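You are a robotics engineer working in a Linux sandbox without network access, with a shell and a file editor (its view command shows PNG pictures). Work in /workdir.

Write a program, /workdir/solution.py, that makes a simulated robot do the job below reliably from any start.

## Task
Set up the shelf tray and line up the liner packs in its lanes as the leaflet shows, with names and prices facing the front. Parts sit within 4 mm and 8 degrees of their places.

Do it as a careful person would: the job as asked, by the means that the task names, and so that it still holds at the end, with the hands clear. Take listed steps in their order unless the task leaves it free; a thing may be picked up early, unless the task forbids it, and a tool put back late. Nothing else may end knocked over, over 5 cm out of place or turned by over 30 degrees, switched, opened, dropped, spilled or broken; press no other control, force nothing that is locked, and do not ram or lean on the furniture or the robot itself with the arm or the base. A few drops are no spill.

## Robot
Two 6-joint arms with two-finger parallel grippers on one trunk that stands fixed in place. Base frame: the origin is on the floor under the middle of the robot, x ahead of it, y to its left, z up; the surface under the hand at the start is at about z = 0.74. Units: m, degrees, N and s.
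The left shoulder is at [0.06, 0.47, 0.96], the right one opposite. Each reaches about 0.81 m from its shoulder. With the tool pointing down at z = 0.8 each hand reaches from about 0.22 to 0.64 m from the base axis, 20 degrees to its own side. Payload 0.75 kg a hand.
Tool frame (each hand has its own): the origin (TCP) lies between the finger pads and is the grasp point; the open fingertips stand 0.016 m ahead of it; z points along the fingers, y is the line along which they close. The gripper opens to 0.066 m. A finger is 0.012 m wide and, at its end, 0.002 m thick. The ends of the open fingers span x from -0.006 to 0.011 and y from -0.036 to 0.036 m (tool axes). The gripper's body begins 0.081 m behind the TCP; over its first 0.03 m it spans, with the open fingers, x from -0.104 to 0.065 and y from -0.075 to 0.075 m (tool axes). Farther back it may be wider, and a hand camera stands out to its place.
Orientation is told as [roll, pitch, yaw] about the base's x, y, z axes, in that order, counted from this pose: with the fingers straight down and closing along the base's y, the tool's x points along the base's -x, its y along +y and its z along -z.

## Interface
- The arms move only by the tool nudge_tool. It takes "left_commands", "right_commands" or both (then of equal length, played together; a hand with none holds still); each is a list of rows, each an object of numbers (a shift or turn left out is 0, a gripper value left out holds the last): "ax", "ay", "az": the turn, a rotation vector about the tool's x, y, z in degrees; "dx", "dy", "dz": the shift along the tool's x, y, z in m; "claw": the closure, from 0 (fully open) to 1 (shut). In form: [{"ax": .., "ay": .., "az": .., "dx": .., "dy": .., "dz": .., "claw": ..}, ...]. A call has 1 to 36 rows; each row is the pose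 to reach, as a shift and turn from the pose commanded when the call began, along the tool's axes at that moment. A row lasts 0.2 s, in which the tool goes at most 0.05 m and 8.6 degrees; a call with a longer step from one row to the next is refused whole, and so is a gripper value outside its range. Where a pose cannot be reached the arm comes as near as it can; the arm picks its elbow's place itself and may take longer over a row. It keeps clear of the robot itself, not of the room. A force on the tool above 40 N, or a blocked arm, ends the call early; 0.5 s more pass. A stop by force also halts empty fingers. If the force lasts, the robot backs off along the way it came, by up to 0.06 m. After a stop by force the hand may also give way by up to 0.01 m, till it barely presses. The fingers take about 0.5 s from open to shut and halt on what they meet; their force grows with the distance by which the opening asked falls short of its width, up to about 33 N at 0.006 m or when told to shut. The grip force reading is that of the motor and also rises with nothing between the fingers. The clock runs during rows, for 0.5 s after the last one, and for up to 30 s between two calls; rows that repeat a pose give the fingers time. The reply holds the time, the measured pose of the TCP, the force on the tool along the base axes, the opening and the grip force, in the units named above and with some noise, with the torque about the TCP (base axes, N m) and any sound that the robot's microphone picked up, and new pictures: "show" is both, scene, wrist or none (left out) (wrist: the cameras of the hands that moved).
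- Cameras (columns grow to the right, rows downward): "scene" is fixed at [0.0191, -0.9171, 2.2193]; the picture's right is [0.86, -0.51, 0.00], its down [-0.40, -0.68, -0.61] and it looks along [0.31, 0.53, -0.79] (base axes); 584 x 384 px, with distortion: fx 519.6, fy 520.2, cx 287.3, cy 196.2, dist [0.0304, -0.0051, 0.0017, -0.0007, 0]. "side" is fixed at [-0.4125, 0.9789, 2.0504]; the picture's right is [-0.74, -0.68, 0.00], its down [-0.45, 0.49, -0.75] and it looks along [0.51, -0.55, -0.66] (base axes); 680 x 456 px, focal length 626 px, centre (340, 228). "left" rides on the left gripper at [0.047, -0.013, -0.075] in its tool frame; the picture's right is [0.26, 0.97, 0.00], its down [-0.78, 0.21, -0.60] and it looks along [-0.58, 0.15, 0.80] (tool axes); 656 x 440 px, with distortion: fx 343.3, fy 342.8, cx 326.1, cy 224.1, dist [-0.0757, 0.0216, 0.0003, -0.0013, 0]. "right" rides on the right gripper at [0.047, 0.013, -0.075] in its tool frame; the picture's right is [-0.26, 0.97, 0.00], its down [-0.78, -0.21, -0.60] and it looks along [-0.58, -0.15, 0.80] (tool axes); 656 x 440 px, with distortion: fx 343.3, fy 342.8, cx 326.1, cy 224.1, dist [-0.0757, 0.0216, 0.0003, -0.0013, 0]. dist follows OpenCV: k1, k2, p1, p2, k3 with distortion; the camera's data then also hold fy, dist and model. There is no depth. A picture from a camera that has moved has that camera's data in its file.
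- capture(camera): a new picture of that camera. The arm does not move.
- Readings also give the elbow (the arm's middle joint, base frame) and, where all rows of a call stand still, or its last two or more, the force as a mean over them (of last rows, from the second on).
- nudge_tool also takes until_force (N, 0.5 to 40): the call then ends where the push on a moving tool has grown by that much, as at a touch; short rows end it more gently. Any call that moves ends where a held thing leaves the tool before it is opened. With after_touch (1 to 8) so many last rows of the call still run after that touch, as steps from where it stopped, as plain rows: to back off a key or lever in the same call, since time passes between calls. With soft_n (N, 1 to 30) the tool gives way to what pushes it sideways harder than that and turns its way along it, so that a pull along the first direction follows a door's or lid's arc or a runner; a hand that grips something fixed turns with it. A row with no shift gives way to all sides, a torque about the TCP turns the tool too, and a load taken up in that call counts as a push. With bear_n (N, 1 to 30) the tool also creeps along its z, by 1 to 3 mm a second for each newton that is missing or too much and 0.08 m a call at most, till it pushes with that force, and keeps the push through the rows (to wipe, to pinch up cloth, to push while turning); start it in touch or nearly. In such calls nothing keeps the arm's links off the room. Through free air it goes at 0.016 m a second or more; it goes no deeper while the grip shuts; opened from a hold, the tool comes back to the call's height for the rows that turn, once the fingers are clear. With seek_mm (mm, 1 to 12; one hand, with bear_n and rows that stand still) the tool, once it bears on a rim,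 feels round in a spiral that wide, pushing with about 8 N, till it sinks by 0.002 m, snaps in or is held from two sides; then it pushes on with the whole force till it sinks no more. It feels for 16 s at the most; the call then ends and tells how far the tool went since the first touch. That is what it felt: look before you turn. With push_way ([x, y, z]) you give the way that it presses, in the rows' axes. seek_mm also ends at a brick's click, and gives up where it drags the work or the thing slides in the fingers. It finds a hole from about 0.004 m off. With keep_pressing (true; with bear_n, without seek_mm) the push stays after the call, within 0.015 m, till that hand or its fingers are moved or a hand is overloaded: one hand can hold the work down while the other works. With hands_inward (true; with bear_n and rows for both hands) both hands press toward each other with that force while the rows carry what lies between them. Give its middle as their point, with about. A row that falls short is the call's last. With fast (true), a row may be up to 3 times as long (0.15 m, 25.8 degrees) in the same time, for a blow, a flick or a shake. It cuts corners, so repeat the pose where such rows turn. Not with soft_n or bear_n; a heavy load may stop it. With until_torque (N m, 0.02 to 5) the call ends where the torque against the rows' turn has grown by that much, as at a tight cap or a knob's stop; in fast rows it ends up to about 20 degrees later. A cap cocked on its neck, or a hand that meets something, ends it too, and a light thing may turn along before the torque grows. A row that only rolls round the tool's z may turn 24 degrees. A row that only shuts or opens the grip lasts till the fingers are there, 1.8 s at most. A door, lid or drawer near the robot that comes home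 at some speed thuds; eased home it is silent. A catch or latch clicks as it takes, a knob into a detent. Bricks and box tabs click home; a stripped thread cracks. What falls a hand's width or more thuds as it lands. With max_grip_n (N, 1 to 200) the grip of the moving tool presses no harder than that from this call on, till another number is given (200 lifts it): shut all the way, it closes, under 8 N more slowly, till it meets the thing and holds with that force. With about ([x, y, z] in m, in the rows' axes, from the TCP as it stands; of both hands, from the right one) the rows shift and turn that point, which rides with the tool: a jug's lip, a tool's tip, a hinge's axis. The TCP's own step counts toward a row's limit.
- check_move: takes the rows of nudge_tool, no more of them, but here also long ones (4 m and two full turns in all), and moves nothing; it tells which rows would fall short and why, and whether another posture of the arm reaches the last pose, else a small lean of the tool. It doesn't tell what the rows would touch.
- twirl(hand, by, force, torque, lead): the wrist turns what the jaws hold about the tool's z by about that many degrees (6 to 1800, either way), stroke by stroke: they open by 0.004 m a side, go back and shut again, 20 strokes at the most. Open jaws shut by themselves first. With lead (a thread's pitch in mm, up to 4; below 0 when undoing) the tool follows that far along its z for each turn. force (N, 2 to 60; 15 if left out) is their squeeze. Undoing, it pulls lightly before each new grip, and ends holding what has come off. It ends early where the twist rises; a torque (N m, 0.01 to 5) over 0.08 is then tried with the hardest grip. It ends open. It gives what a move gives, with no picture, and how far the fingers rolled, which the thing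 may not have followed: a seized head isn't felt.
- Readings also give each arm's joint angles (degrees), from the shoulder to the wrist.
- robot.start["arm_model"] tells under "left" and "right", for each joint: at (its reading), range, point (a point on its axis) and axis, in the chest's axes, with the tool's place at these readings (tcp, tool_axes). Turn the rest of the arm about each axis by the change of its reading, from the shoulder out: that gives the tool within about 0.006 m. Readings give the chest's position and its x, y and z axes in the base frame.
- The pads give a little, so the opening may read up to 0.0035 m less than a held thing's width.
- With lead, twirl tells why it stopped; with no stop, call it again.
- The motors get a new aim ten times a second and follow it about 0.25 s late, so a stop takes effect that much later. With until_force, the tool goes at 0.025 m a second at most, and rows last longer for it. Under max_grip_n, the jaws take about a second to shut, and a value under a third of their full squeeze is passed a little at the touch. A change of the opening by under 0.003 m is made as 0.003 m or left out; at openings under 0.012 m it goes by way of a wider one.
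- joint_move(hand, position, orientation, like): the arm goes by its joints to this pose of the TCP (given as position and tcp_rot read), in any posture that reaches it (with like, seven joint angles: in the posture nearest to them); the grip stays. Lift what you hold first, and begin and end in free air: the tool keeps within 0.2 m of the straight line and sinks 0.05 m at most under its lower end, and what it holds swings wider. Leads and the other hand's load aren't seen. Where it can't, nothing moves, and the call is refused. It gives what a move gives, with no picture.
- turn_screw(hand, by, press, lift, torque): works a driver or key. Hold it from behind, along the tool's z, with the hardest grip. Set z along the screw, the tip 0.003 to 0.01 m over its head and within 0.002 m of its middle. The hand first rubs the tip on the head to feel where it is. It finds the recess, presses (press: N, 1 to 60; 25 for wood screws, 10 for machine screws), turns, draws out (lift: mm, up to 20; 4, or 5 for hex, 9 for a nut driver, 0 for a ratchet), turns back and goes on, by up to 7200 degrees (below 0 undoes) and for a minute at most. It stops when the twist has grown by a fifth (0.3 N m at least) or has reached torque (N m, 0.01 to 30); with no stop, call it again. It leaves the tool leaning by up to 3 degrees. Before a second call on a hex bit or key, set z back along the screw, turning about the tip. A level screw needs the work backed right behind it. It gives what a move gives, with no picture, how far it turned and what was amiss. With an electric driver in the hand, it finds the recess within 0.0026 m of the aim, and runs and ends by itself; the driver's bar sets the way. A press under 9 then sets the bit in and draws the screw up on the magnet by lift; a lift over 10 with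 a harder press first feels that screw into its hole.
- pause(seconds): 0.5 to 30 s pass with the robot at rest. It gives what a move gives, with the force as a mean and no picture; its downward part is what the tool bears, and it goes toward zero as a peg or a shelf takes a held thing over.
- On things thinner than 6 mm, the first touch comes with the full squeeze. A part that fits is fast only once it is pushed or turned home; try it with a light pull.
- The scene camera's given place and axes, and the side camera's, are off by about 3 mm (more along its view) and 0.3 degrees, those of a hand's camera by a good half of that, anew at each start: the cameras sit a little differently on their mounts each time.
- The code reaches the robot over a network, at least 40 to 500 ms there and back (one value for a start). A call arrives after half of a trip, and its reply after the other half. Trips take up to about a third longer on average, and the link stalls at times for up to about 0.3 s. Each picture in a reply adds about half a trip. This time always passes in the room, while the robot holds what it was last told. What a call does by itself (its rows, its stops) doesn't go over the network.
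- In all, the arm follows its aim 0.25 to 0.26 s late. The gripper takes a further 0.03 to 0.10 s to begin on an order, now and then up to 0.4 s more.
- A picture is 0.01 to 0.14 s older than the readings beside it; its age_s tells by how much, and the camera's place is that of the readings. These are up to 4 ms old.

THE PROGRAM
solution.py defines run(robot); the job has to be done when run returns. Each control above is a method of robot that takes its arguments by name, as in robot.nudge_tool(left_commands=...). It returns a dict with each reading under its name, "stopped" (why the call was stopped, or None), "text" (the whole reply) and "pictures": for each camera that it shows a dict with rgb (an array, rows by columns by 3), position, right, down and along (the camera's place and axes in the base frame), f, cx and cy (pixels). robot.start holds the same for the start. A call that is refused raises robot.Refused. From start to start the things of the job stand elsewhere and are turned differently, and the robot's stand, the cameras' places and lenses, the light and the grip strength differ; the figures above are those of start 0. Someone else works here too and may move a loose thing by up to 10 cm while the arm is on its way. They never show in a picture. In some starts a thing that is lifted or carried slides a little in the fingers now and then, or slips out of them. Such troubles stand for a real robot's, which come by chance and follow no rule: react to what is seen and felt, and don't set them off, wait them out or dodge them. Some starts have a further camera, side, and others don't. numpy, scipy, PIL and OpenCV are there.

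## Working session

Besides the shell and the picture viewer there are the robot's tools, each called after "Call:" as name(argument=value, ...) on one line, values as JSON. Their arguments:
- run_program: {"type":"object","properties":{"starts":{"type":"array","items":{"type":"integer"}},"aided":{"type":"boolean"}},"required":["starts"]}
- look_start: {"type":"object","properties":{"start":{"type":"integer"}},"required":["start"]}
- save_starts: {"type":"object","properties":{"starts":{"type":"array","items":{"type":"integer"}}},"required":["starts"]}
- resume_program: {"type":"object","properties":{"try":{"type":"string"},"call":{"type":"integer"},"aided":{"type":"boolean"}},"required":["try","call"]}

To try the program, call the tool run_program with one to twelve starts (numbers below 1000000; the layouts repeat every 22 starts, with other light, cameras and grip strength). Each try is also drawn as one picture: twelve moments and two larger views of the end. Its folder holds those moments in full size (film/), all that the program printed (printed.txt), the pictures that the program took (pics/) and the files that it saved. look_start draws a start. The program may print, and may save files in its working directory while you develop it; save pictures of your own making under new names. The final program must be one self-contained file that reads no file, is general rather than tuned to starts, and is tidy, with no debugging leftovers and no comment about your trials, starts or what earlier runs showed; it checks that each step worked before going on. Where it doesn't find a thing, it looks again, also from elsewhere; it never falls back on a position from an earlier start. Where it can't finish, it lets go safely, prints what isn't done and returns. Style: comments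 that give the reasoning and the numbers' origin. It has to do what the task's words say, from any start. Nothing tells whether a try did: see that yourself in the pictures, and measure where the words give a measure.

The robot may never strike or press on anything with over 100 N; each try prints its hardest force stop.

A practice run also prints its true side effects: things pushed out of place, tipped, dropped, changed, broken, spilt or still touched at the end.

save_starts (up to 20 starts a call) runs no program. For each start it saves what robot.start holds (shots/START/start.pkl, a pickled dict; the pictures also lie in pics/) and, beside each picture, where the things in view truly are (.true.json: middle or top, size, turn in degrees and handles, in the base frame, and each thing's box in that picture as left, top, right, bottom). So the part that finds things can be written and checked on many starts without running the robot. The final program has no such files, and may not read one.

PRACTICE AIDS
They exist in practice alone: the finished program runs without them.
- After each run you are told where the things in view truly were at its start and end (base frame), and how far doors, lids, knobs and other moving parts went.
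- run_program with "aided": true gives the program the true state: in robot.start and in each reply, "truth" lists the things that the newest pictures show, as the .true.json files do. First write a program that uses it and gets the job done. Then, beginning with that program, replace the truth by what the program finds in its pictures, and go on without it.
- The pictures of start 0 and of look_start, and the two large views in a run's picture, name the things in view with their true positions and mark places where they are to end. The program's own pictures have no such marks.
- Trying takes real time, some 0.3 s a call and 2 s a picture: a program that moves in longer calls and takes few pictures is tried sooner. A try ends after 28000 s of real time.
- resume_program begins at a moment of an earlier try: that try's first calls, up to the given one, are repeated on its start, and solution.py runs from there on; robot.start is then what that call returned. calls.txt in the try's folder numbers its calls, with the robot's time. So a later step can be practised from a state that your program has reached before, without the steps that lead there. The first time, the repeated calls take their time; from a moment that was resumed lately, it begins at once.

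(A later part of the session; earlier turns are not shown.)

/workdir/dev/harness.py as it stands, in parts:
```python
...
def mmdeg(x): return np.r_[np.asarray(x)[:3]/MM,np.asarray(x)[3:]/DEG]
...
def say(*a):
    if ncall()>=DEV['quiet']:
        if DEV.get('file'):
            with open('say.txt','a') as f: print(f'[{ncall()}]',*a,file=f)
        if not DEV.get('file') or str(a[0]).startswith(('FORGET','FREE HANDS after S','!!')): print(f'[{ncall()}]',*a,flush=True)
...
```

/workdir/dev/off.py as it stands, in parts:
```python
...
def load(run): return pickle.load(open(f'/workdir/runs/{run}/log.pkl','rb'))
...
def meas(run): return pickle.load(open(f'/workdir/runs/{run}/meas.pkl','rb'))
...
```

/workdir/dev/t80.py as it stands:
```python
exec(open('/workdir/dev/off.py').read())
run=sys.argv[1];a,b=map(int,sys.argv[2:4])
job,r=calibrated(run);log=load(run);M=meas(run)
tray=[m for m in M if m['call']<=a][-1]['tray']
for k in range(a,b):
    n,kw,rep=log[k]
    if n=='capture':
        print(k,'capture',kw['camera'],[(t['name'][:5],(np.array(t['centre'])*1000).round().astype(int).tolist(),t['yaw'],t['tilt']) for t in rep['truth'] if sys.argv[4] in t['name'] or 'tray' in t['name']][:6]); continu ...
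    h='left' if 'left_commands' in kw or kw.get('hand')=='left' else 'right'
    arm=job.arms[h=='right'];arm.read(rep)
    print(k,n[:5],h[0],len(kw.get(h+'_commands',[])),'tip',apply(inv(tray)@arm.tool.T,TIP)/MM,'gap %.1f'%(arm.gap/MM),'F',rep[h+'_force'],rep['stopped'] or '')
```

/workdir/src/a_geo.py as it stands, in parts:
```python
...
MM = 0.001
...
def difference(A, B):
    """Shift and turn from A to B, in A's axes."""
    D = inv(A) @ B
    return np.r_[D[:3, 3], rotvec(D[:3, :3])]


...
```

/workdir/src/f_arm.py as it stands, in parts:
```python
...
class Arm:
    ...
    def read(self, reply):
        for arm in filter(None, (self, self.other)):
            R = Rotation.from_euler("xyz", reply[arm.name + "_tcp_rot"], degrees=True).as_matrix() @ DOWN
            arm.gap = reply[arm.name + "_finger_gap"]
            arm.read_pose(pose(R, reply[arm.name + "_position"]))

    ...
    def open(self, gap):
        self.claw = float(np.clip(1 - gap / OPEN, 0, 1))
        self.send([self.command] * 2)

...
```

View /workdir/runs/039_start44/film.png

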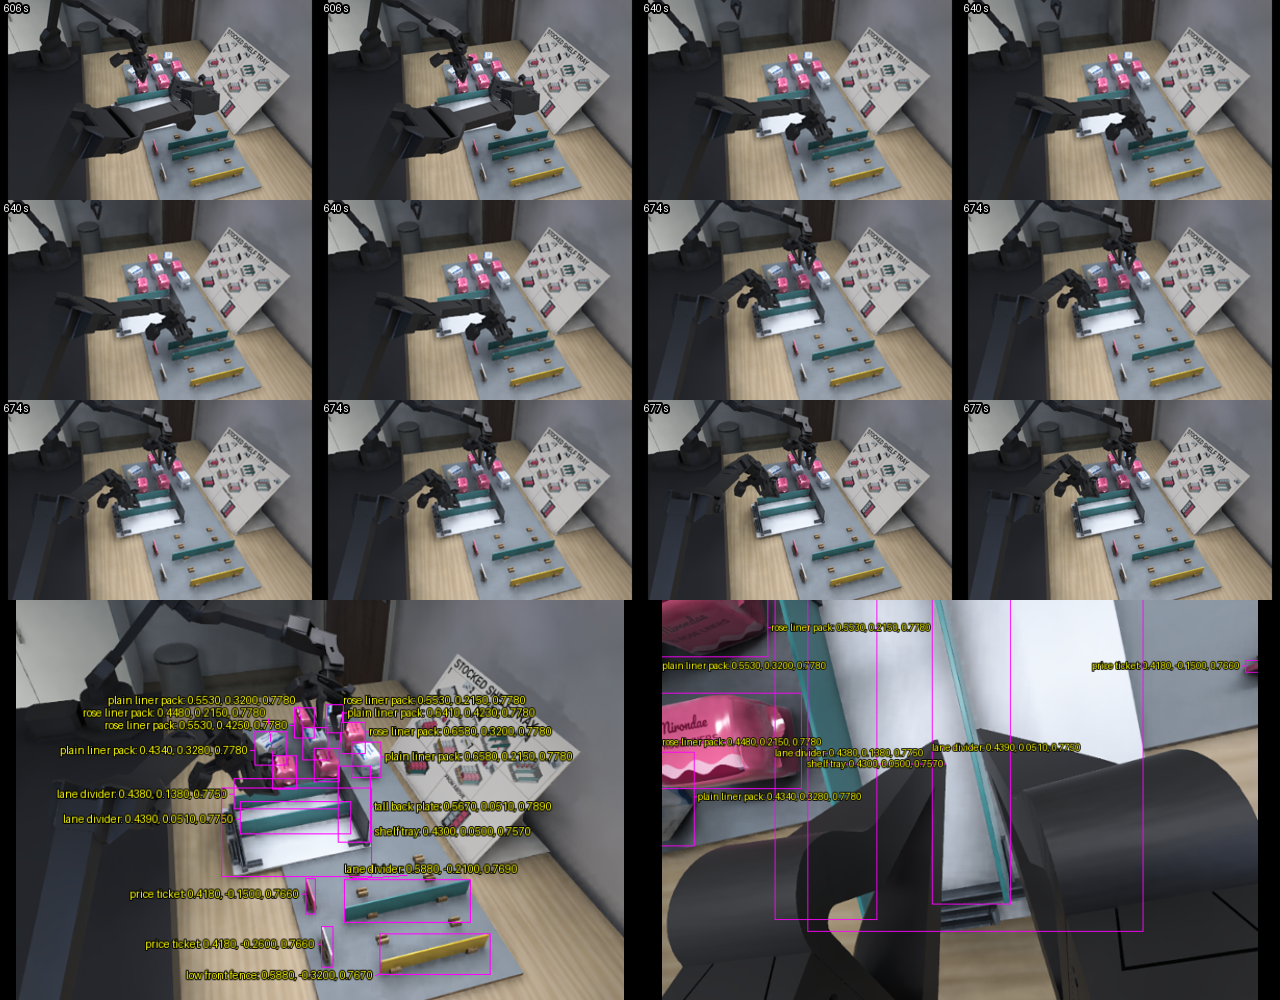

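```bash
cd /workdir && python3 dev/t80.py 040_start48 672 712 xx | cut -c1-130; grep -h "tray off goal" runs/03[0127]*/say.txt | awk 'NR%1==0' | sed 's/.*by \[//' | awk '{printf "%s,%s  ", $1,$2}'
```

```text
672 nudge l 9 tip [-149.1    0.4   93.8] gap 66.0 F [-4.8, 8.4, -2.4] 
673 nudge r 20 tip [   2.7 -134.7  219.7] gap 65.7 F [3.4, 0.6, -2.2] 
674 capture right [('shelf', [428, 49, 757], -90.0, 0)]
675 nudge l 9 tip [-155.6    0.6   27.8] gap 66.0 F [5.1, -8.1, -1.6] 
676 nudge l 7 tip [-158.1   -0.9    8.4] gap 66.0 F [3.4, -9.2, -1.9] 
677 nudge l 5 tip [-157.3    1.6    7.7] gap 66.0 F [-0.8, -0.1, -1.5] 
678 nudge l 8 tip [-146.6   -2.1    8.5] gap 66.0 F [-16.9, 10.8, 2.2] 
679 nudge l 9 tip [-111.2   -3.1    9. ] gap 66.0 F [-4.2, -13.6, 4.8] 
680 nudge l 8 tip [-88.9  -1.2   9.3] gap 66.0 F [-17.1, 10.4, 0.9] 
681 capture right [('shelf', [488, 44, 757], -91.0, 0)]
682 nudge l 7 tip [-72.7  -1.8   9.8] gap 66.0 F [-14.0, 1.4, 1.9] 
683 nudge l 7 tip [-52.9   0.8   9.9] gap 66.0 F [-20.8, 11.8, 2.8] 
684 capture right [('shelf', [524, 47, 757], -91.0, 0)]
685 nudge l 7 tip [-37.6   0.1  10.2] gap 66.0 F [-19.0, 8.0, 0.4] 
686 capture right [('shelf', [539, 48, 757], -90.0, 0)]
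687 nudge l 5 tip [-30.4  -0.6  10.2] gap 66.0 F [-1.1, -15.0, 7.1] 
688 capture right [('shelf', [546, 48, 757], -90.0, 0)]
689 nudge l 5 tip [-30.4  -0.7  10.2] gap 66.0 F [-25.6, 13.8, 0.8] 
690 capture right [('shelf', [546, 48, 757], -90.0, 0)]
691 nudge l 5 tip [-30.2  -0.6  10.2] gap 66.0 F [-22.9, 8.9, 0.7] 
692 capture right [('shelf', [546, 48, 757], -90.0, 0)]
693 nudge l 5 tip [-30.   -0.5  10.1] gap 66.0 F [-11.4, -9.3, 2.5] 
694 capture right [('shelf', [547, 48, 757], -90.0, 0)]
695 nudge l 5 tip [-29.9  -0.5  10.2] gap 66.0 F [-17.7, -2.9, 2.9] 
696 capture right [('shelf', [547, 48, 757], -90.0, 0)]
697 nudge l 5 tip [-18.8   8.6  10.7] gap 66.0 F [-16.4, 6.4, 2.5] 
698 capture right [('shelf', [558, 49, 757], -90.0, 0)]
699 nudge r 24 tip [ 137.3 -126.4  222.5] gap 65.7 F [-7.4, -2.6, -1.9] 
700 capture right [('shelf', [558, 49, 757], -90.0, 0)]
701 nudge l 6 tip [-18.6  15.7  10.4] gap 66.0 F [-3.0, -5.6, 1.9] 
702 capture right [('shelf', [558, 49, 757], -90.0, 0)]
703 nudge l 6 tip [-19.   17.2  11.3] gap 66.0 F [8.8, -19.5, -1.6] 
704 capture right [('shelf', [558, 49, 757], -90.0, 0)]
705 nudge l 6 tip [-20.   30.9   6.1] gap 66.0 F [0.2, -0.6, -1.8] 
706 capture right [('shelf', [558, 49, 757], -90.0, 0)]
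707 nudge l 5 tip [-22.8  36.8   8.1] gap 66.0 F [5.3, -7.1, -1.2] 
708 capture right [('shelf', [558, 49, 757], -90.0, 0)]
709 nudge l 2 tip [-22.7  36.9   8.1] gap 66.0 F [2.2, -2.7, -2.0] 
710 nudge l 5 tip [-27.3  36.4   7.9] gap 66.0 F [3.8, -5.9, -4.0] 
711 nudge l 10 tip [-27.2  37.   94.3] gap 66.0 F [-1.7, 3.8, -3.2] 
1.5,0.1  2.1,-0.4  -0.6,0.5  1.2,-1.  -2.2,0.  -0.2,0.2  1.2,0.3  3.3,0.5  2.1,-1.6  0.3,0.2  0.1,-0.9  -1.,-0.4  -0.5,-0.2  1.1,-1.  -0.6,-1.  -0.1,0.4  1.,1.  2.8,-1.6  -0.1,-0.6  3.,0.3  0.6,1.  -0.7,0.8  -0.8,-0.  -0.3,-1.9  -1.3,0.4  -7.5,-1.  -6.6,0.1  -6.1,-0.  1.3,-0.3  -1.,0.7  -0.4,1.  -0.7,-0.6  1.5,-0.6  -0.4,-0.7  0.7,-0.8  1.5,0.8  -0.8,-0.3  0.3,-0.8  3.3,-0.3  -0.8,0.1  0.5,0.4  4.1,-0.7  -1.1,0.5  0.8,0.7  1.7,-0.8  -0.2,1.1  2.,-0.5  -1.3,-0.4  0.3,0.  0.7,-1.2  -0.3,-1.1  2.4,0.3  7.5,-1.1  1.5,-0.4  -1.,-0.4  -0.8,-0.7  0.4,-0.3  3.2,0.2  -0.5,-1.2  -1.,-2.5  7.6,1.8  -2.4,0.3  -1.1,-0.1  -2.5,-0.3  -0.7,-0.2  -1.2,-0.7  9.1,-0.2  1.5,-0.7  -0.9,-0.3  -0.7,-1.  -1.1,0.2  0.,0.7  -0.1,0.1  
```

```bash
cd /workdir && cat > dev/t93.py <<'E'
exec(open('/workdir/dev/off.py').read())
import sys,re
for run in sys.argv[1:]:
    log=load(run); M=meas(run)
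    end=[int(re.match(r'\[(\d+)',l)[1]) for l in open(f'/workdir/runs/{run}/say.txt') if 'tray off goal' in l][-1]
    ms=[m for m in M if m['part'] is None and end-45<=m['call']<=end]
    t0=next(t for n,kw,r in log for t in r.get('truth',[]) if 'tray' in t['name'])
    print(run)
    for m in ms:
        t=next((t for t in log[m['call']][2]['truth'] if 'tray' in t['name']),None)
        H=m['before']['home']
        if t: print('  ',m['call'],m['ok'],'before',mmdeg(difference(H,m['before']['tray']))[[0,1,5]],'after',mmdeg(difference(H,m['tray']))[[0,1,5]],'true',(np.array(t['centre'])-t0['centre'])[:2]/MM,t['yaw']+90)
E
python3 dev/t93.py 040_start48 040_start50 040_start52 | awk 'NR>0' | grep -v "true \[-12"; grep "^\[69[0-9]\]\|^\[70[0-9]\]" runs/040_start48/say.txt | cut -c1-130
```

```text
040_start48
   681 True before [-62.   -6.   -1.2] after [-62.   -6.2  -1.4] true [-62.  -6.] -1.0
   684 True before [-26.   -3.2  -1. ] after [-25.9  -3.3  -1.1] true [-26.  -3.] -1.0
   686 True before [-10.6  -2.4  -0.5] after [-10.7  -2.3  -0.5] true [-11.  -2.] 0.0
   688 True before [-3.5 -2.  -0.1] after [-3.6 -2.  -0.1] true [-4. -2.] 0.0
   690 True before [-3.6 -2.1 -0.1] after [-3.6 -1.9 -0.1] true [-4. -2.] 0.0
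   692 True before [-3.4 -1.8 -0.1] after [-3.4 -1.9 -0.1] true [-4. -2.] 0.0
   694 True before [-3.2 -1.8 -0.1] after [-3.2 -1.9 -0.1] true [-3. -2.] 0.0
   696 True before [-3.1 -1.6  0. ] after [-3.1 -1.8 -0.1] true [-3. -2.] 0.0
   698 False before [8.  8.7 0.4] after [8.  8.7 0.4] true [ 8. -1.] 0.0
   700 True before [8.  8.7 0.4] after [ 8.3 -1.4  0.5] true [ 8. -1.] 0.0
   702 True before [8.2 6.5 0.8] after [ 8.4 -1.4  0.5] true [ 8. -1.] 0.0
   704 True before [8.1 0.9 0.9] after [7.7 0.  0.9] true [ 8. -1.] 0.0
   706 True before [ 6.8 14.7  1.2] after [6.  1.3 1.7] true [ 8. -1.] 0.0
   708 True before [2.3 3.5 0.2] after [ 8.  -0.8  0.4] true [ 8. -1.] 0.0
   712 True before [ 8.  -0.8  0.4] after [ 8.1 -0.9  0.4] true [ 8. -1.] 0.0
040_start50
   701 True before [-62.9  -5.   -1.2] after [-62.7  -4.1  -1.3] true [-62.  -4.] -1.0
   704 True before [-24.5  -3.   -1. ] after [-24.7  -2.5  -1. ] true [-25.  -3.] -1.0
   706 True before [-10.9  -1.9  -0.3] after [-10.8  -2.1  -0.3] true [-11.  -2.] 0.0
   708 True before [-5.  -1.7 -0.1] after [-4.6 -1.4 -0. ] true [-5. -2.] 0.0
   710 True before [-4.5 -1.4 -0. ] after [-4.3 -1.4 -0. ] true [-5. -2.] 0.0
   712 True before [-3.7 -1.1  0.1] after [-3.9 -1.3 -0. ] true [-4. -2.] 0.0
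   714 True before [-2.9 -1.1 -0. ] after [-3.  -1.2 -0.1] true [-3. -1.] 0.0
   716 True before [7.3 5.3 0.2] after [ 6.8  3.2 -0.3] true [7. 2.] -1.0
   718 True before [ 6.9  3.  -0.3] after [ 7.   2.7 -0.6] true [7. 2.] -1.0
   720 True before [6.1 6.  0.9] after [ 4.6  2.6 -0.7] true [7. 2.] -1.0
   722 True before [3.7 6.1 0.8] after [ 4.6  2.8 -0.6] true [7. 2.] -1.0
   724 True before [4.2 4.9 0.4] after [ 4.3  3.2 -0.1] true [8. 2.] -1.0
   726 True before [2.7 5.4 1. ] after [ 4.6  2.8 -0.6] true [8. 2.] -1.0
   730 True before [ 4.6  2.8 -0.6] after [ 7.3  2.8 -0.6] true [8. 2.] -1.0
040_start52
   628 True before [-63.   -6.5  -1.1] after [-63.3  -5.5  -1.4] true [-62.  -6.] -1.0
   631 True before [-27.   -3.2  -0.9] after [-26.9  -3.7  -0.9] true [-26.  -4.] -1.0
   633 True before [-11.4  -1.9  -0.5] after [-11.5  -2.1  -0.5] true [-11.  -2.] -1.0
   635 True before [-3.  -0.5 -0.3] after [-2.8 -1.3 -0.3] true [-2. -2.] 0.0
   637 True before [-2.5 -1.5 -0.3] after [-2.5 -1.4 -0.3] true [-2. -2.] 0.0
   639 True before [-2.2 -1.6 -0.4] after [-2.3 -1.4 -0.3] true [-2. -2.] 0.0
   641 True before [-1.8 -1.4 -0.3] after [-1.9 -1.5 -0.3] true [-1. -2.] 0.0
   643 True before [-1.9 -1.2 -0.2] after [-1.9 -1.5 -0.2] true [-1. -2.] 0.0
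   645 True before [-1.2 -1.3 -0.1] after [-1.2 -1.4 -0.2] true [-1. -2.] 0.0
   647 True before [ 0.5 -0.4 -0.1] after [ 5.9 -1.3  0.3] true [ 7. -1.] 0.0
   649 False before [11.   9.6  1.5] after [11.   9.6  1.5] true [ 7. -1.] 0.0
   651 True before [11.   9.6  1.5] after [ 6.9 -0.8  0.3] true [ 7. -1.] 0.0
   653 True before [6.8 6.2 1.1] after [ 6.9 -0.7  0.3] true [ 7. -1.] 0.0
   655 True before [5.8 9.6 1.2] after [5.  1.6 1.5] true [ 7. -1.] 0.0
   659 True before [5.  1.6 1.5] after [5.2 1.5 1.6] true [ 7. -1.] 0.0
[698]     fit tray BAD 0.15 n=11 moved [-0.2 -0.4 -0.   0.  -0.   0.1] sd [0.5 0.8 0.4 0.1 0.1 0.2]
[698]     fit tray BAD 0.51 n=44 moved [-0.2 -9.6 -0.1  0.   0.  -0. ] sd [0.3 0.3 0.4 0.1 0.1 0.1]
[698]     fit tray BAD 0.44 n=39 moved [ 2.6 -9.7  0.   0.   0.  -0. ] sd [0.3 0.3 0.4 0.1 0.1 0.1]
[700]     fit tray BAD 0.28 n=9 moved [ 0.5  0.2  0.  -0.  -0.   0. ] sd [0.5 0.8 0.4 0.1 0.1 0.3]
[702]     fit tray BAD 0.37 n=14 moved [-0.1 -0.   0.  -0.   0.  -0. ] sd [0.5 0.7 0.4 0.1 0.1 0.2]
[706]     fit tray BAD 0.16 n=7 moved [ 0.3  0.1 -0.   0.  -0.   0. ] sd [0.6 0.8 0.4 0.1 0.1 0.3]
[708]     fit tray BAD 0.19 n=6 moved [ 0.1  0.1 -0.  -0.  -0.  -0. ] sd [0.9 0.6 0.4 0.1 0.1 0.3]
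```

```bash
cd /workdir && ls && wc -l src/*.py && cat src/g_job.py | sed -n 1,420p
```

```text
crop.py
dev
lst.py
lst2.py
mk.sh
mont.py
old
pics
runs
shots
solution.py
src
start0
v
    69 src/a_geo.py
   125 src/b_shape.py
   171 src/c_models.py
   283 src/d_fit.py
   172 src/e_find.py
   280 src/f_arm.py
   872 src/g_job.py
  1972 total


# ---------------------------------------------------------------- grips and places

PULL = 122 * MM         # brings the back slot within reach and leaves the tray's middle 45 mm inside the mat's edge
# The space over the mat and round it in which loose parts may stand, seen or not.
CROWD = Shape([(box((-270, 175), (-530, 530), (0, 66)), "film")], 1.0)
IN_STAND = spread((3, 2, 0.2), (2, 0.1, 1))
# A plate in the tray stands on its floor, in the slot or 6 mm beside it, or else has an end up on a rail.
ON_FLOOR, ON_RAIL = spread((2, 3, 0.5), (4, 0.2, 0.7)), spread((2, 2, 5), (4, 4, 0.7))
# How far the fingers reach down a part: 20 mm as a rule, so that it stays in them if it slides a little. They are
# wedges, 2 mm thick plus 0.44 of the depth, and have 8 mm between packs, 14 behind the fence and 12 behind a ticket.
DEPTHS = {"back plate": 24 * MM, "fence": 14 * MM, "plain ticket": 14 * MM, "rose ticket": 14 * MM}
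SHALLOW = 9 * MM
# How far below its place a part is aimed; the soft arm presses with about 1 N for each mm.
PRESS = {"back plate": 7 * MM, "divider": 7 * MM, "plain pack": 1.5 * MM, "rose pack": 1.5 * MM}
# How far the fingers open to let go: 4 mm at the crowded front, and 3 more for a pack, which springs back by that.
RELEASE = {"back plate": 11 * MM, "divider": 11 * MM, "plain pack": 6 * MM, "rose pack": 6 * MM}
STOP, ASIDE = 5, 8          # the costs of setting a part down on its way and of moving a neighbour, as for awkward grips
SPREAD = 34 * MM        # the fingers' opening for pushing a pack: on its flat front, and clear of the dividers
SNUG = 1.2 * MM         # not worth a push
CREEP = 0.7 * MM        # how far the packs stay behind when the tray is pushed back under them
FIRM, GENTLE = 200, 15      # N: the full squeeze for plates; less for the soft packs


def grip(point, tilt, lean=0, flip=0):
    """The tool with its fingertips at a point, closing along y; tilt turns it about y, lean about x."""
    return pose(turn(Y, tilt) @ turn(X, lean) @ turn(Z, flip) @ DOWN, point) @ shift(*-TIP)


def grips(part, shallow=False):
    """Ways to take a part by its faces, with their costs.

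    The hand tilts along the part, and holds a plate off centre, where the reach needs it. For a pack that is out
    of reach otherwise, the hand also leans across it. A fallen pack is taken near its middle, from any side and
    across either of the two sizes that the hand spans, so that tilting the hand rolls it over.
    """
    if part.rest():
        found = [shift(z=part.height / 2) @ pose(R) @ grip((0, 0, 0), tilt, 0, flip) @ shift(z=-8 * MM)
                 for R, tilt, flip in itertools.product(RESTS[:2], range(0, 360, 5), (0, 180))]
        return np.array(found), np.zeros(len(found))
    depth = SHALLOW if shallow else DEPTHS.get(part.kind, 20 * MM)
    offsets = (-0.4, -0.3, -0.15, 0, 0.15, 0.3, 0.4) if part.length > 0.1 else (0,)
    leans = (0, -15, 15, -25, 25) if part.is_pack and not shallow else (0,)
    found = []
    for offset, tilt, lean, flip in itertools.product(offsets, range(-60, 61, 6), leans, (0, 180)):
        height = part.height - depth - part.thickness / 2 * np.sin(abs(lean) * DEG)
        found.append((grip((offset * part.length, 0, height), tilt, lean, flip), 8 * offset ** 2 + abs(lean) / 4))
    return [np.array(column) for column in zip(*found)]


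def pushers(pack):
    """Ways to set both fingertips against a pack's front, halfway up; tilted, so that the wedges stay off it."""
    return np.array([flat(0, -pack.thickness / 2 - 4.5 * MM, pack.height / 2, 90) @ grip((0, 0, 0), -tilt, 0, flip)
                     for flip, least in ((0, 24), (180, 12)) for tilt in range(least, 41, 4)])


def draggers(pack):
    """Ways to set both fingertips on a pack's domed top, side by side."""
    return np.array([flat(0, 0, pack.height + 3 * MM, 90 + yaw) @ grip((0, 0, 0), -tilt, 0, flip)
                     for yaw, tilt, flip in itertools.product(range(-40, 41, 20), range(0, 49, 8), (0, 180))])


class Place(Frame):
    """Where a part belongs in the tray, and the part that is meant for it."""

    def __init__(self, tray, kind, x, y, yaw=-90):
        super().__init__(flat(x * MM, y * MM, FLOOR * MM, yaw), tray)
        self.kind, self.part = kind, None
        # A pack is set down ahead of its place, where the fingers have room, but 4 mm short of the fence's rail.
        self.entry = shift(y=-min(12, x - PACK_X[-1] + 6) * MM * kind.endswith("pack"))
        # The fence goes in leaning forward, as its slot allows, which keeps the rear finger off the packs.
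        if kind == "fence":
            self.entry = pose(turn(X, 6), 3 * MM * Z)

    def poses(self, entry=np.eye(4)):
        """Unprinted plates go in either way round."""
        printed = self.kind.endswith(("pack", "ticket"))
        return [self.world() @ entry @ flat(0, 0, 0, yaw) for yaw in ((0,) if printed else (0, 180))]

    def offset(self, part):
        """Shift and turn from the place to a part, at the height of its middle."""
        up = shift(z=part.height / 2)
        return min((difference(T @ up, part.world() @ up) for T in self.poses()), key=lambda x: abs(x[5]))

    def filled(self, shift_mm=3.4, turn_deg=7):
        """Inside the 4 mm and 8 degrees asked for by what a picture may err; a plate has to be down at both ends."""
        if self.part is None:
            return False
        x = self.offset(self.part)
        return (np.linalg.norm(x[:2]) < shift_mm * MM and np.linalg.norm(x[3:]) < turn_deg * DEG
                and x[2] + abs(x[4]) * self.part.length / 2 < 5 * MM)

    def nearly_filled(self):
        """Whether a pack stands so near that it is lined up rather than lifted anew."""
        return self.kind.endswith("pack") and self.filled(25, 15)


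def leaflet_steps(tray):
    """The places in the leaflet's order. Lanes fill from the back; the plain one is on the robot's left."""
    places = [Place(tray, "back plate", BACK_X, 0)]
    places += [Place(tray, "divider", (BACK_X + FENCE_X) / 2, y, 0) for y in (LANE, 0, -LANE)]
    lanes = (("plain", LANE / 2), ("rose", -LANE / 2))
    places += [Place(tray, name + " pack", x, y) for name, y in lanes for x in PACK_X]
    places += [Place(tray, "fence", FENCE_X, 0)]
    return places + [Place(tray, name + " ticket", TICKET_X, y) for name, y in lanes]


# Camera orientations to choose from: every direction from 42 degrees up, and every roll about it.
AIM = unit(np.array([0, -0.17, 1]))     # the clearest part of the picture, just above the fingertips
SIGHTS = np.array([turn(Z, azimuth) @ turn(Y, 90 + elevation) @ turn(Z, roll) @ turn(X, -9.6)
                   for azimuth in range(0, 360, 20) for elevation in (84, 70, 56, 42) for roll in range(0, 360, 30)])


# ---------------------------------------------------------------- the job

class Job:
    def __init__(self, robot):
        self.robot = robot
        self.arms = [Arm(robot, "left"), Arm(robot, "right")]
        self.arms[0].other, self.arms[1].other = self.arms[::-1]
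        self.tray = Frame(np.eye(4), None, tray_shape())
        self.mat = Frame(np.eye(4), self.tray, mat_shape())
        self.crowd = Frame(np.eye(4), self.mat, CROWD)
        self.parts, self.places = [], leaflet_steps(self.tray)
        self.home = None            # where the tray stood
        self.lost_at = None         # where a part was last known before it went missing
        self.searched = False       # whether it has been looked for since

    def things(self, but=None):
        """Everything that stands on the table."""
        held = [arm.held for arm in self.arms]
        return [self.tray, self.mat] + [p for p in self.parts if p is not but and p not in held]

    def scene(self, arm):
        """Everything that an arm's camera may have in view."""
        return [self.tray, self.mat] + self.parts + arm.other.limbs()[:7]

    # ------------------------------------------------------------ going about

    def path(self, arm, goal):
        """A clear way in joint space: straight if possible, else bowed up and back by shoulder and elbow."""
        things, other = self.things() + [self.crowd], arm.other.limbs()

        def room(q):
            limbs = arm.limbs(q)
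            return min(clearance(limbs, things, 12 * MM), clearance(limbs, other, 42 * MM) - 30 * MM)

        needed = min(room(arm.q), room(goal)) - 2 * MM
        for bow in ((0, 0), (-3, 0), (-6, 0), (-10, 0), (-15, 10), (-30, 25), (-45, 35), (-65, 45)):
            u = np.linspace(0, 1, int(max(np.abs(goal - arm.q).max() / 5, -bow[0] / 2)) + 3)[1:, None]
            u = (1 - np.cos(np.pi * u)) / 4 + u / 2         # eases in and out
            path = arm.q + (goal - arm.q) * u + np.sin(np.pi * u) * np.r_[0, bow, 0, 0, 0]
            path[:-1] = np.clip(path[:-1], LOW - 4, HIGH + 4)
            if all(room(q) >= needed for q in path[:-1]):
                return path
        return None

    def travel(self, arm, goal):
        """Takes an arm over the parts to these joint angles. Ends early if what it holds slips out."""
        arm.rise()
        for _ in range(4):
            if not arm.command_known:
                arm.jump(arm.q - play(arm.side, arm.q)[0])
            path = self.path(arm, goal)
            if path is None and not self.parked(arm.other):
                self.park(arm.other)
                path = self.path(arm, goal)
            if path is None:
                break
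            if arm.follow(path) or self.dropped(arm):
                return
        raise Stuck(f"the {arm.name} arm finds no way")

    def rest(self, arm):
        return solve(arm.side, pose(DOWN, (0.3, 0.5 * arm.side, 1.03)))

    def parked(self, arm):
        return np.abs(arm.q - self.rest(arm)).max() < 6

    def park(self, arm):
        if not self.parked(arm):
            self.travel(arm, self.rest(arm))

    def dropped(self, arm):
        """Notes it if the held part has left the fingers."""
        lost = arm.held is not None and (not arm.grips(arm.held.span(inv(arm.held.T))) or "left the tool" in (arm.stop or ""))
        if lost:
            self.forget(arm.held)
        return lost

    def forget(self, part):
        self.lost_at, self.searched = np.r_[part.world()[:2, 3], MAT_TOP + 35 * MM], False
        self.parts.remove(part)
        for place in self.places:
            if place.part is part:
                place.part = None
        for arm in self.arms:
            if arm.held is part:
                arm.held = None

    # ------------------------------------------------------------ looking

    def viewpoint(self, arm, points, distance, dislike, avoid=(), keep_off=()):
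        """Joint angles from which the camera sees most of the points; dislike rates the directions of sight."""
        rotations, farther = np.tile(SIGHTS, (3, 1, 1)), np.repeat((0, 0.3, 0.7), len(SIGHTS))
        sights = rotations @ AIM
        eyes = points.mean(0) - sights * distance * (1 + farther[:, None])
        tools = np.tile(np.eye(4), (len(eyes), 1, 1))
        tools[:, :3, :3], tools[:, :3, 3] = rotations, eyes
        tools = tools @ inv(arm.mount)
        cost = arm.strain(tools) + dislike(sights) + 1.4 * farther + np.abs(solve(arm.side, tools) - arm.q).max(1) / 300
        for eye in avoid:
            cost += 2 * np.exp(-((eyes - eye) ** 2).sum(1) / 0.07 ** 2)
        rotations, eyes, tools, cost = (a[cost < np.inf] for a in (rotations, eyes, tools, cost))
        other = arm.other.limbs()[:7] + list(keep_off)
        seen = arm.lens.shows(arm.lens.pixels((points - eyes[:, None]) @ rotations))
        for k, point in enumerate(points):
            seen[:, k] &= cast(self.parts + other, point, eyes - point)[0] > 1
        for k in np.argsort(cost + 4 * (1 - seen.mean(1))):
            q = arm.joints(tools[k])
            limbs = arm.limbs(q)
            if (clearance(limbs, other + arm.other.limbs()[7:], 0.06) >= 0.06
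                    and clearance(limbs, self.things() + [self.crowd], 0.03) >= 0.03):
                return q
        raise Stuck(f"the {arm.name} camera finds no viewpoint")

    def look(self, arm, *aim, **limits):
        if arm.claw:
            arm.open(OPEN)
        self.travel(arm, self.viewpoint(arm, *aim, **limits))
        return arm.view()

    def tray_points(self):
        """Places on the tray's rim and rails, whose outlines tell where it is."""
        return apply(self.tray.T, np.r_[box((-140, -70, 0, 70, 140), (-102, 102), (FLOOR,)),
                                        box((-140, -100, 120), (-50, 0, 50), (RAIL_TOP,))])

    def locate_tray(self):
        """A first estimate from whichever camera shows the tray. From here on it defines where things are."""
        for arm in self.arms:
            arm.jump(self.rest(arm))
        for camera in ("scene", "side"):
            if camera in self.robot.start["pictures"]:
                if find_tray(View(self.robot.capture(camera=camera)["pictures"][camera]), self.tray, self.things()):
                    return
        for y, arm in itertools.product((0.1, -0.05), self.arms):
            arm.jump(solve(arm.side, pose(DOWN, (0.32, y * arm.side, 1.05))))
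            found = find_tray(arm.view(), self.tray, self.things())
            arm.jump(self.rest(arm))
            if found:
                return
        raise Stuck("the tray isn't to be seen")

    def calibrate(self, arm):
        """The readings are off by up to 12 mm and 6 degrees; pictures of the tray from varied postures mend that."""
        self.park(arm.other)
        used, eyes = 0, []
        for batch in range(3):
            shots = []
            for k in range(6 if batch else 8):
                # Round the arm's side of the tray, steeply and flatly in turn.
                way = turn(Z, -arm.side * (0, 75, 30, 110)[k % 4]) @ turn(Y, (45, 80, 62)[k % 3]) @ X
                self.travel(arm, self.viewpoint(arm, self.tray_points(), 0.25, lambda s: 8 * (1 - s @ way), avoid=eyes))
                shots.append((arm.picture(), arm.q))
                eyes.append(apply(arm.tool.T, arm.mount[:3, 3]))
            if used or arm.fit_mount([picture for picture, _ in shots]):
                used += sum(arm.learn(*shot, self.tray, self.scene(arm)) for shot in shots)
            if used >= 6:
                return
        raise Stuck(f"the {arm.name} camera doesn't make out the tray")

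    def see_tray(self, view, arm):
        """Measures the tray. The farther off it is sought, the better the fit has to be, as its rails repeat."""
        return any(Fit(view, [self.tray], self.scene(arm), self.tray, spread((mm, mm, 0.4), (0.1, 0.1, degrees)), least).good
                   for mm, degrees, least in ((1, 0.3, 0.62), (5, 1.5, 0.68), (40, 5, 0.76)))

    def base_under(self, T):
        return self.tray if np.abs(apply(inv(self.tray.T), T[:3, 3])[:2] / (0.146, 0.102)).max() < 1 else self.mat

    def measure(self, view, arm, part):
        """Moves a part to where a picture shows it. Returns whether it is there."""
        scene, in_tray = self.scene(arm), self.base_under(part.world()) is self.tray
        if part.is_pack and part is arm.held:       # its print tells where its top is, but hardly how it is tilted
            return not part.rest() and fit_print(view, part, scene, spread((2, 0.05, 2), 0.02)) > 0
        if part is arm.other.held:
            return self.measure_held(view, scene, part)
        part.level(support(scene, part.middle())[0])
        if part.is_pack and part.rest():
            return match_pack(view, part, scene, 10 * MM, 0.3, anew=False)
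        if part.is_pack:
            return fit_print(view, part, scene, ON_MAT) > 0
        return any(Fit(view, [part], scene, part, prior).good for prior in ((ON_FLOOR, ON_RAIL) if in_tray else (IN_STAND,)))

    def measure_held(self, view, scene, plate):
        """A held plate can slide along the fingers and swing about the line between them."""
        for k in range(4):
            start = plate.T
            x, y, z = apply(inv(pose(start[:3, :3], TIP - 4 * MM * Z)), start[:3, 3])
            lever = np.eye(6)
            lever[:3, 3:] = [[0, z, -y], [-z, 0, x], [y, -x, 0]]
            for slide, swing in ((2, 2), (6, 10)):
                plate.T = start
                fit = Fit(view, [plate], scene, plate, lever @ spread((slide, 1.2, slide), (1.2, swing, 0.5)) @ lever.T)
                # In an oblique view a long slide looks much like a shift across the fingers, which can't be.
                if fit.good and abs(fit.moved[1]) < 2.5 * MM:
                    break
            if not fit.good or np.linalg.norm(fit.moved[:3]) < 2 * MM:      # else the prior may have held it back
                break
        return k > 0 or fit.good

    def views_of(self, arm, part, keep_off=()):
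        """Pictures of a part from up to three viewpoints that suit it; with the tray, if it is in or over that."""
        heights = (1,) if part.is_pack else (0.3, 1)
        marks = box((-0.5, -0.4, -0.2, 0, 0.2, 0.4, 0.5), (-0.4, 0.4), heights) * (part.length, part.thickness, part.height) / MM
        points, distance, eyes = apply(part.world(), marks), 0.18 + part.length / 3, []
        if self.base_under(part.world()) is self.tray:
            points, distance = np.r_[points, self.tray_points()], max(distance + 0.03, 0.26)

        def dislike(sights):
            # Packs from above; plates obliquely, so that both face and line show; tickets from their printed side.
            across = sights @ part.world()[:3, 1]
            across = across if part.kind.endswith("ticket") else np.abs(across)
            if part.is_pack:
                return (25 if part.rest() else 4) * (1 + sights[:, 2])
            return 16 * (across - 0.45) ** 2 + 4 * (sights[:, 2] + 0.75) ** 2

        for _ in range(3):
            view = self.look(arm, points, distance, dislike, avoid=eyes, keep_off=keep_off)
            eyes.append(view.eye())
            yield view

    def check(self, arm, part, views=(), place=None):
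        """Measures a part in these views or in new ones. A part that is in none of them is forgotten.

        A part in the tray is measured against the tray in the same picture, so that the arm's errors drop out.
        As one picture can err, it counts as off a given place only if all views say so.
        """
        expected, found = part.T, None
        for view in itertools.chain(views, self.views_of(arm, part)):
            sure = part.parent is not self.tray or self.see_tray(view, arm)
            if (sure or found is None) and self.measure(view, arm, part):
                found = part.T
                if sure and (place is None or place.filled()):
                    break
            part.T = expected
        if found is None:
            self.forget(part)
            return False
        part.T = found
        return True

    def missing(self):
        return [kind for kind in KINDS if sum(p.kind == kind for p in self.parts) < sum(p.kind == kind for p in self.places)]

    def survey(self):
        """Looks over the mat and the table round it until all parts are known; first where one went missing."""
        beside = [(x, y * side) for x, y in ((10, 250), (60, 320), (-70, 300), (60, 200)) for side in (1, -1)]
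        around = [(x, y) for x in (-200, -50, 100) for y in (-440, -300, -150, 0, 150, 300, 440)]
        spots = [apply(self.mat.world(), np.array([x, y, 35]) * MM) for x, y in beside + around]
        if self.lost_at is not None:
            spots = [self.lost_at] * 2 + sorted(spots, key=lambda s: np.linalg.norm(s - self.lost_at))
        # Things on the table match a pack's face by up to 0.4 and a pack's bare end by as little, so the first
        # round for packs takes only what is sure.
        for packs, least in ((True, 0.45), (True, 0.33), (False, None)):
            eyes = []
            for k in range(len(spots)):
                wanted = [kind for kind in self.missing() if kind.endswith("pack") == packs]
                if not wanted:
                    break
                alike = [p.middle() for p in self.parts if p.is_pack == packs]
                if k == len(beside) and alike and self.lost_at is None:     # the rest will be near their like
                    spots[k:] = sorted(spots[k:], key=lambda s: np.linalg.norm(s - np.mean(alike, 0)))
                spot = spots[k]
                arm = self.arms[bool(spot[1] < 0)]
                # Packs show best from above; plates obliquely, from the outside and from the robot's side in turn.
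                way = -Z if packs else turn(Z, -arm.side * (55, 80, 15)[k // 2 % 3]) @ turn(Y, 56) @ X
                view = self.look(arm, spot + box((-110, 0, 110), (-70, 0, 70), (0,)), 0.25 if packs else 0.3,
                                 lambda sights: 25 * (1 - sights @ way), avoid=eyes)
                eyes.append(view.eye())
                found = self.new_packs(arm, view, spot, wanted, least) if packs else find_plates(view, self.scene(arm), wanted)
                for part in found:
                    part.put(part.T, self.tray if self.base_under(part.T) is self.tray else None)
                    self.parts.append(part)
        self.searched = True

    def new_packs(self, arm, view, spot, wanted, least):
        """The packs in a view that aren't known yet. One that went missing may have fallen over."""
        found = [pack for pack in find_packs(view, self.things()[:2])
                 if all(np.linalg.norm((p.middle() - pack.middle())[:2]) > 0.04 for p in self.parts if p.is_pack)]
        if self.lost_at is None:
            return found
        hints = (Part(kind, shift(*spot)) for kind in wanted)
        hints = found or [pack for pack in hints if match_pack(view, pack, self.things(), 0.12, 0.27)][:1]
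        packs = []
        for pack in hints:      # only a look from right above tells which face is up
            view = self.look(arm, pack.middle() + box((-45, 45), (-45, 45), (25,)), 0.17, lambda s: 25 * (1 + s[:, 2]))
            scene = self.things() + packs
            if match_pack(view, pack, scene, 0.02, least) or pack in found and fit_print(view, pack, scene, ON_MAT, 0.9):
                packs.append(pack)
        return packs

    # ------------------------------------------------------------ planning

    def blockers(self, hand, part, T, room=-2 * MM):
        """What is in the way of a hand round a part at T. The fingertips need this room, or may brush a neighbour."""
        found = [thing for thing in self.things(but=part) if clearance(hand[:2], [thing], 2 * MM) <= room
                 or clearance(hand[2:4], [thing], 4 * MM) < 4 * MM or clearance(hand[4:], [thing], 6 * MM) < 6 * MM]
        return found + [part] * int(clearance(hand[4:], [Frame(T, None, part.shape)], 6 * MM) < 6 * MM)

    def hand_at(self, arm, part, T, G):
        """The hand round a part at T, with the least opening that will do; one that leans opens wide."""
        return arm.hand(T @ G, OPEN if abs((T @ G)[2, 1]) > 0.2 else part.span(G) + 3 * MM)

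    def effort(self, arm, tools):
        """The cost of working at these tool poses, with the lift from there. An upright hand is best."""
        tilt = np.arccos(np.clip(-tools[..., 2, 2], -1, 1)) / DEG
        grazing = np.maximum(-tools[..., 2, 0], 0)      # with its side of the hand down, the camera sees little
        cost = arm.strain(tools) + arm.strain(shift(z=LIFT) @ tools) + (tilt / 50) ** 2 + 1.5 * grazing
        return np.where(tilt < 66, cost, np.inf)
```

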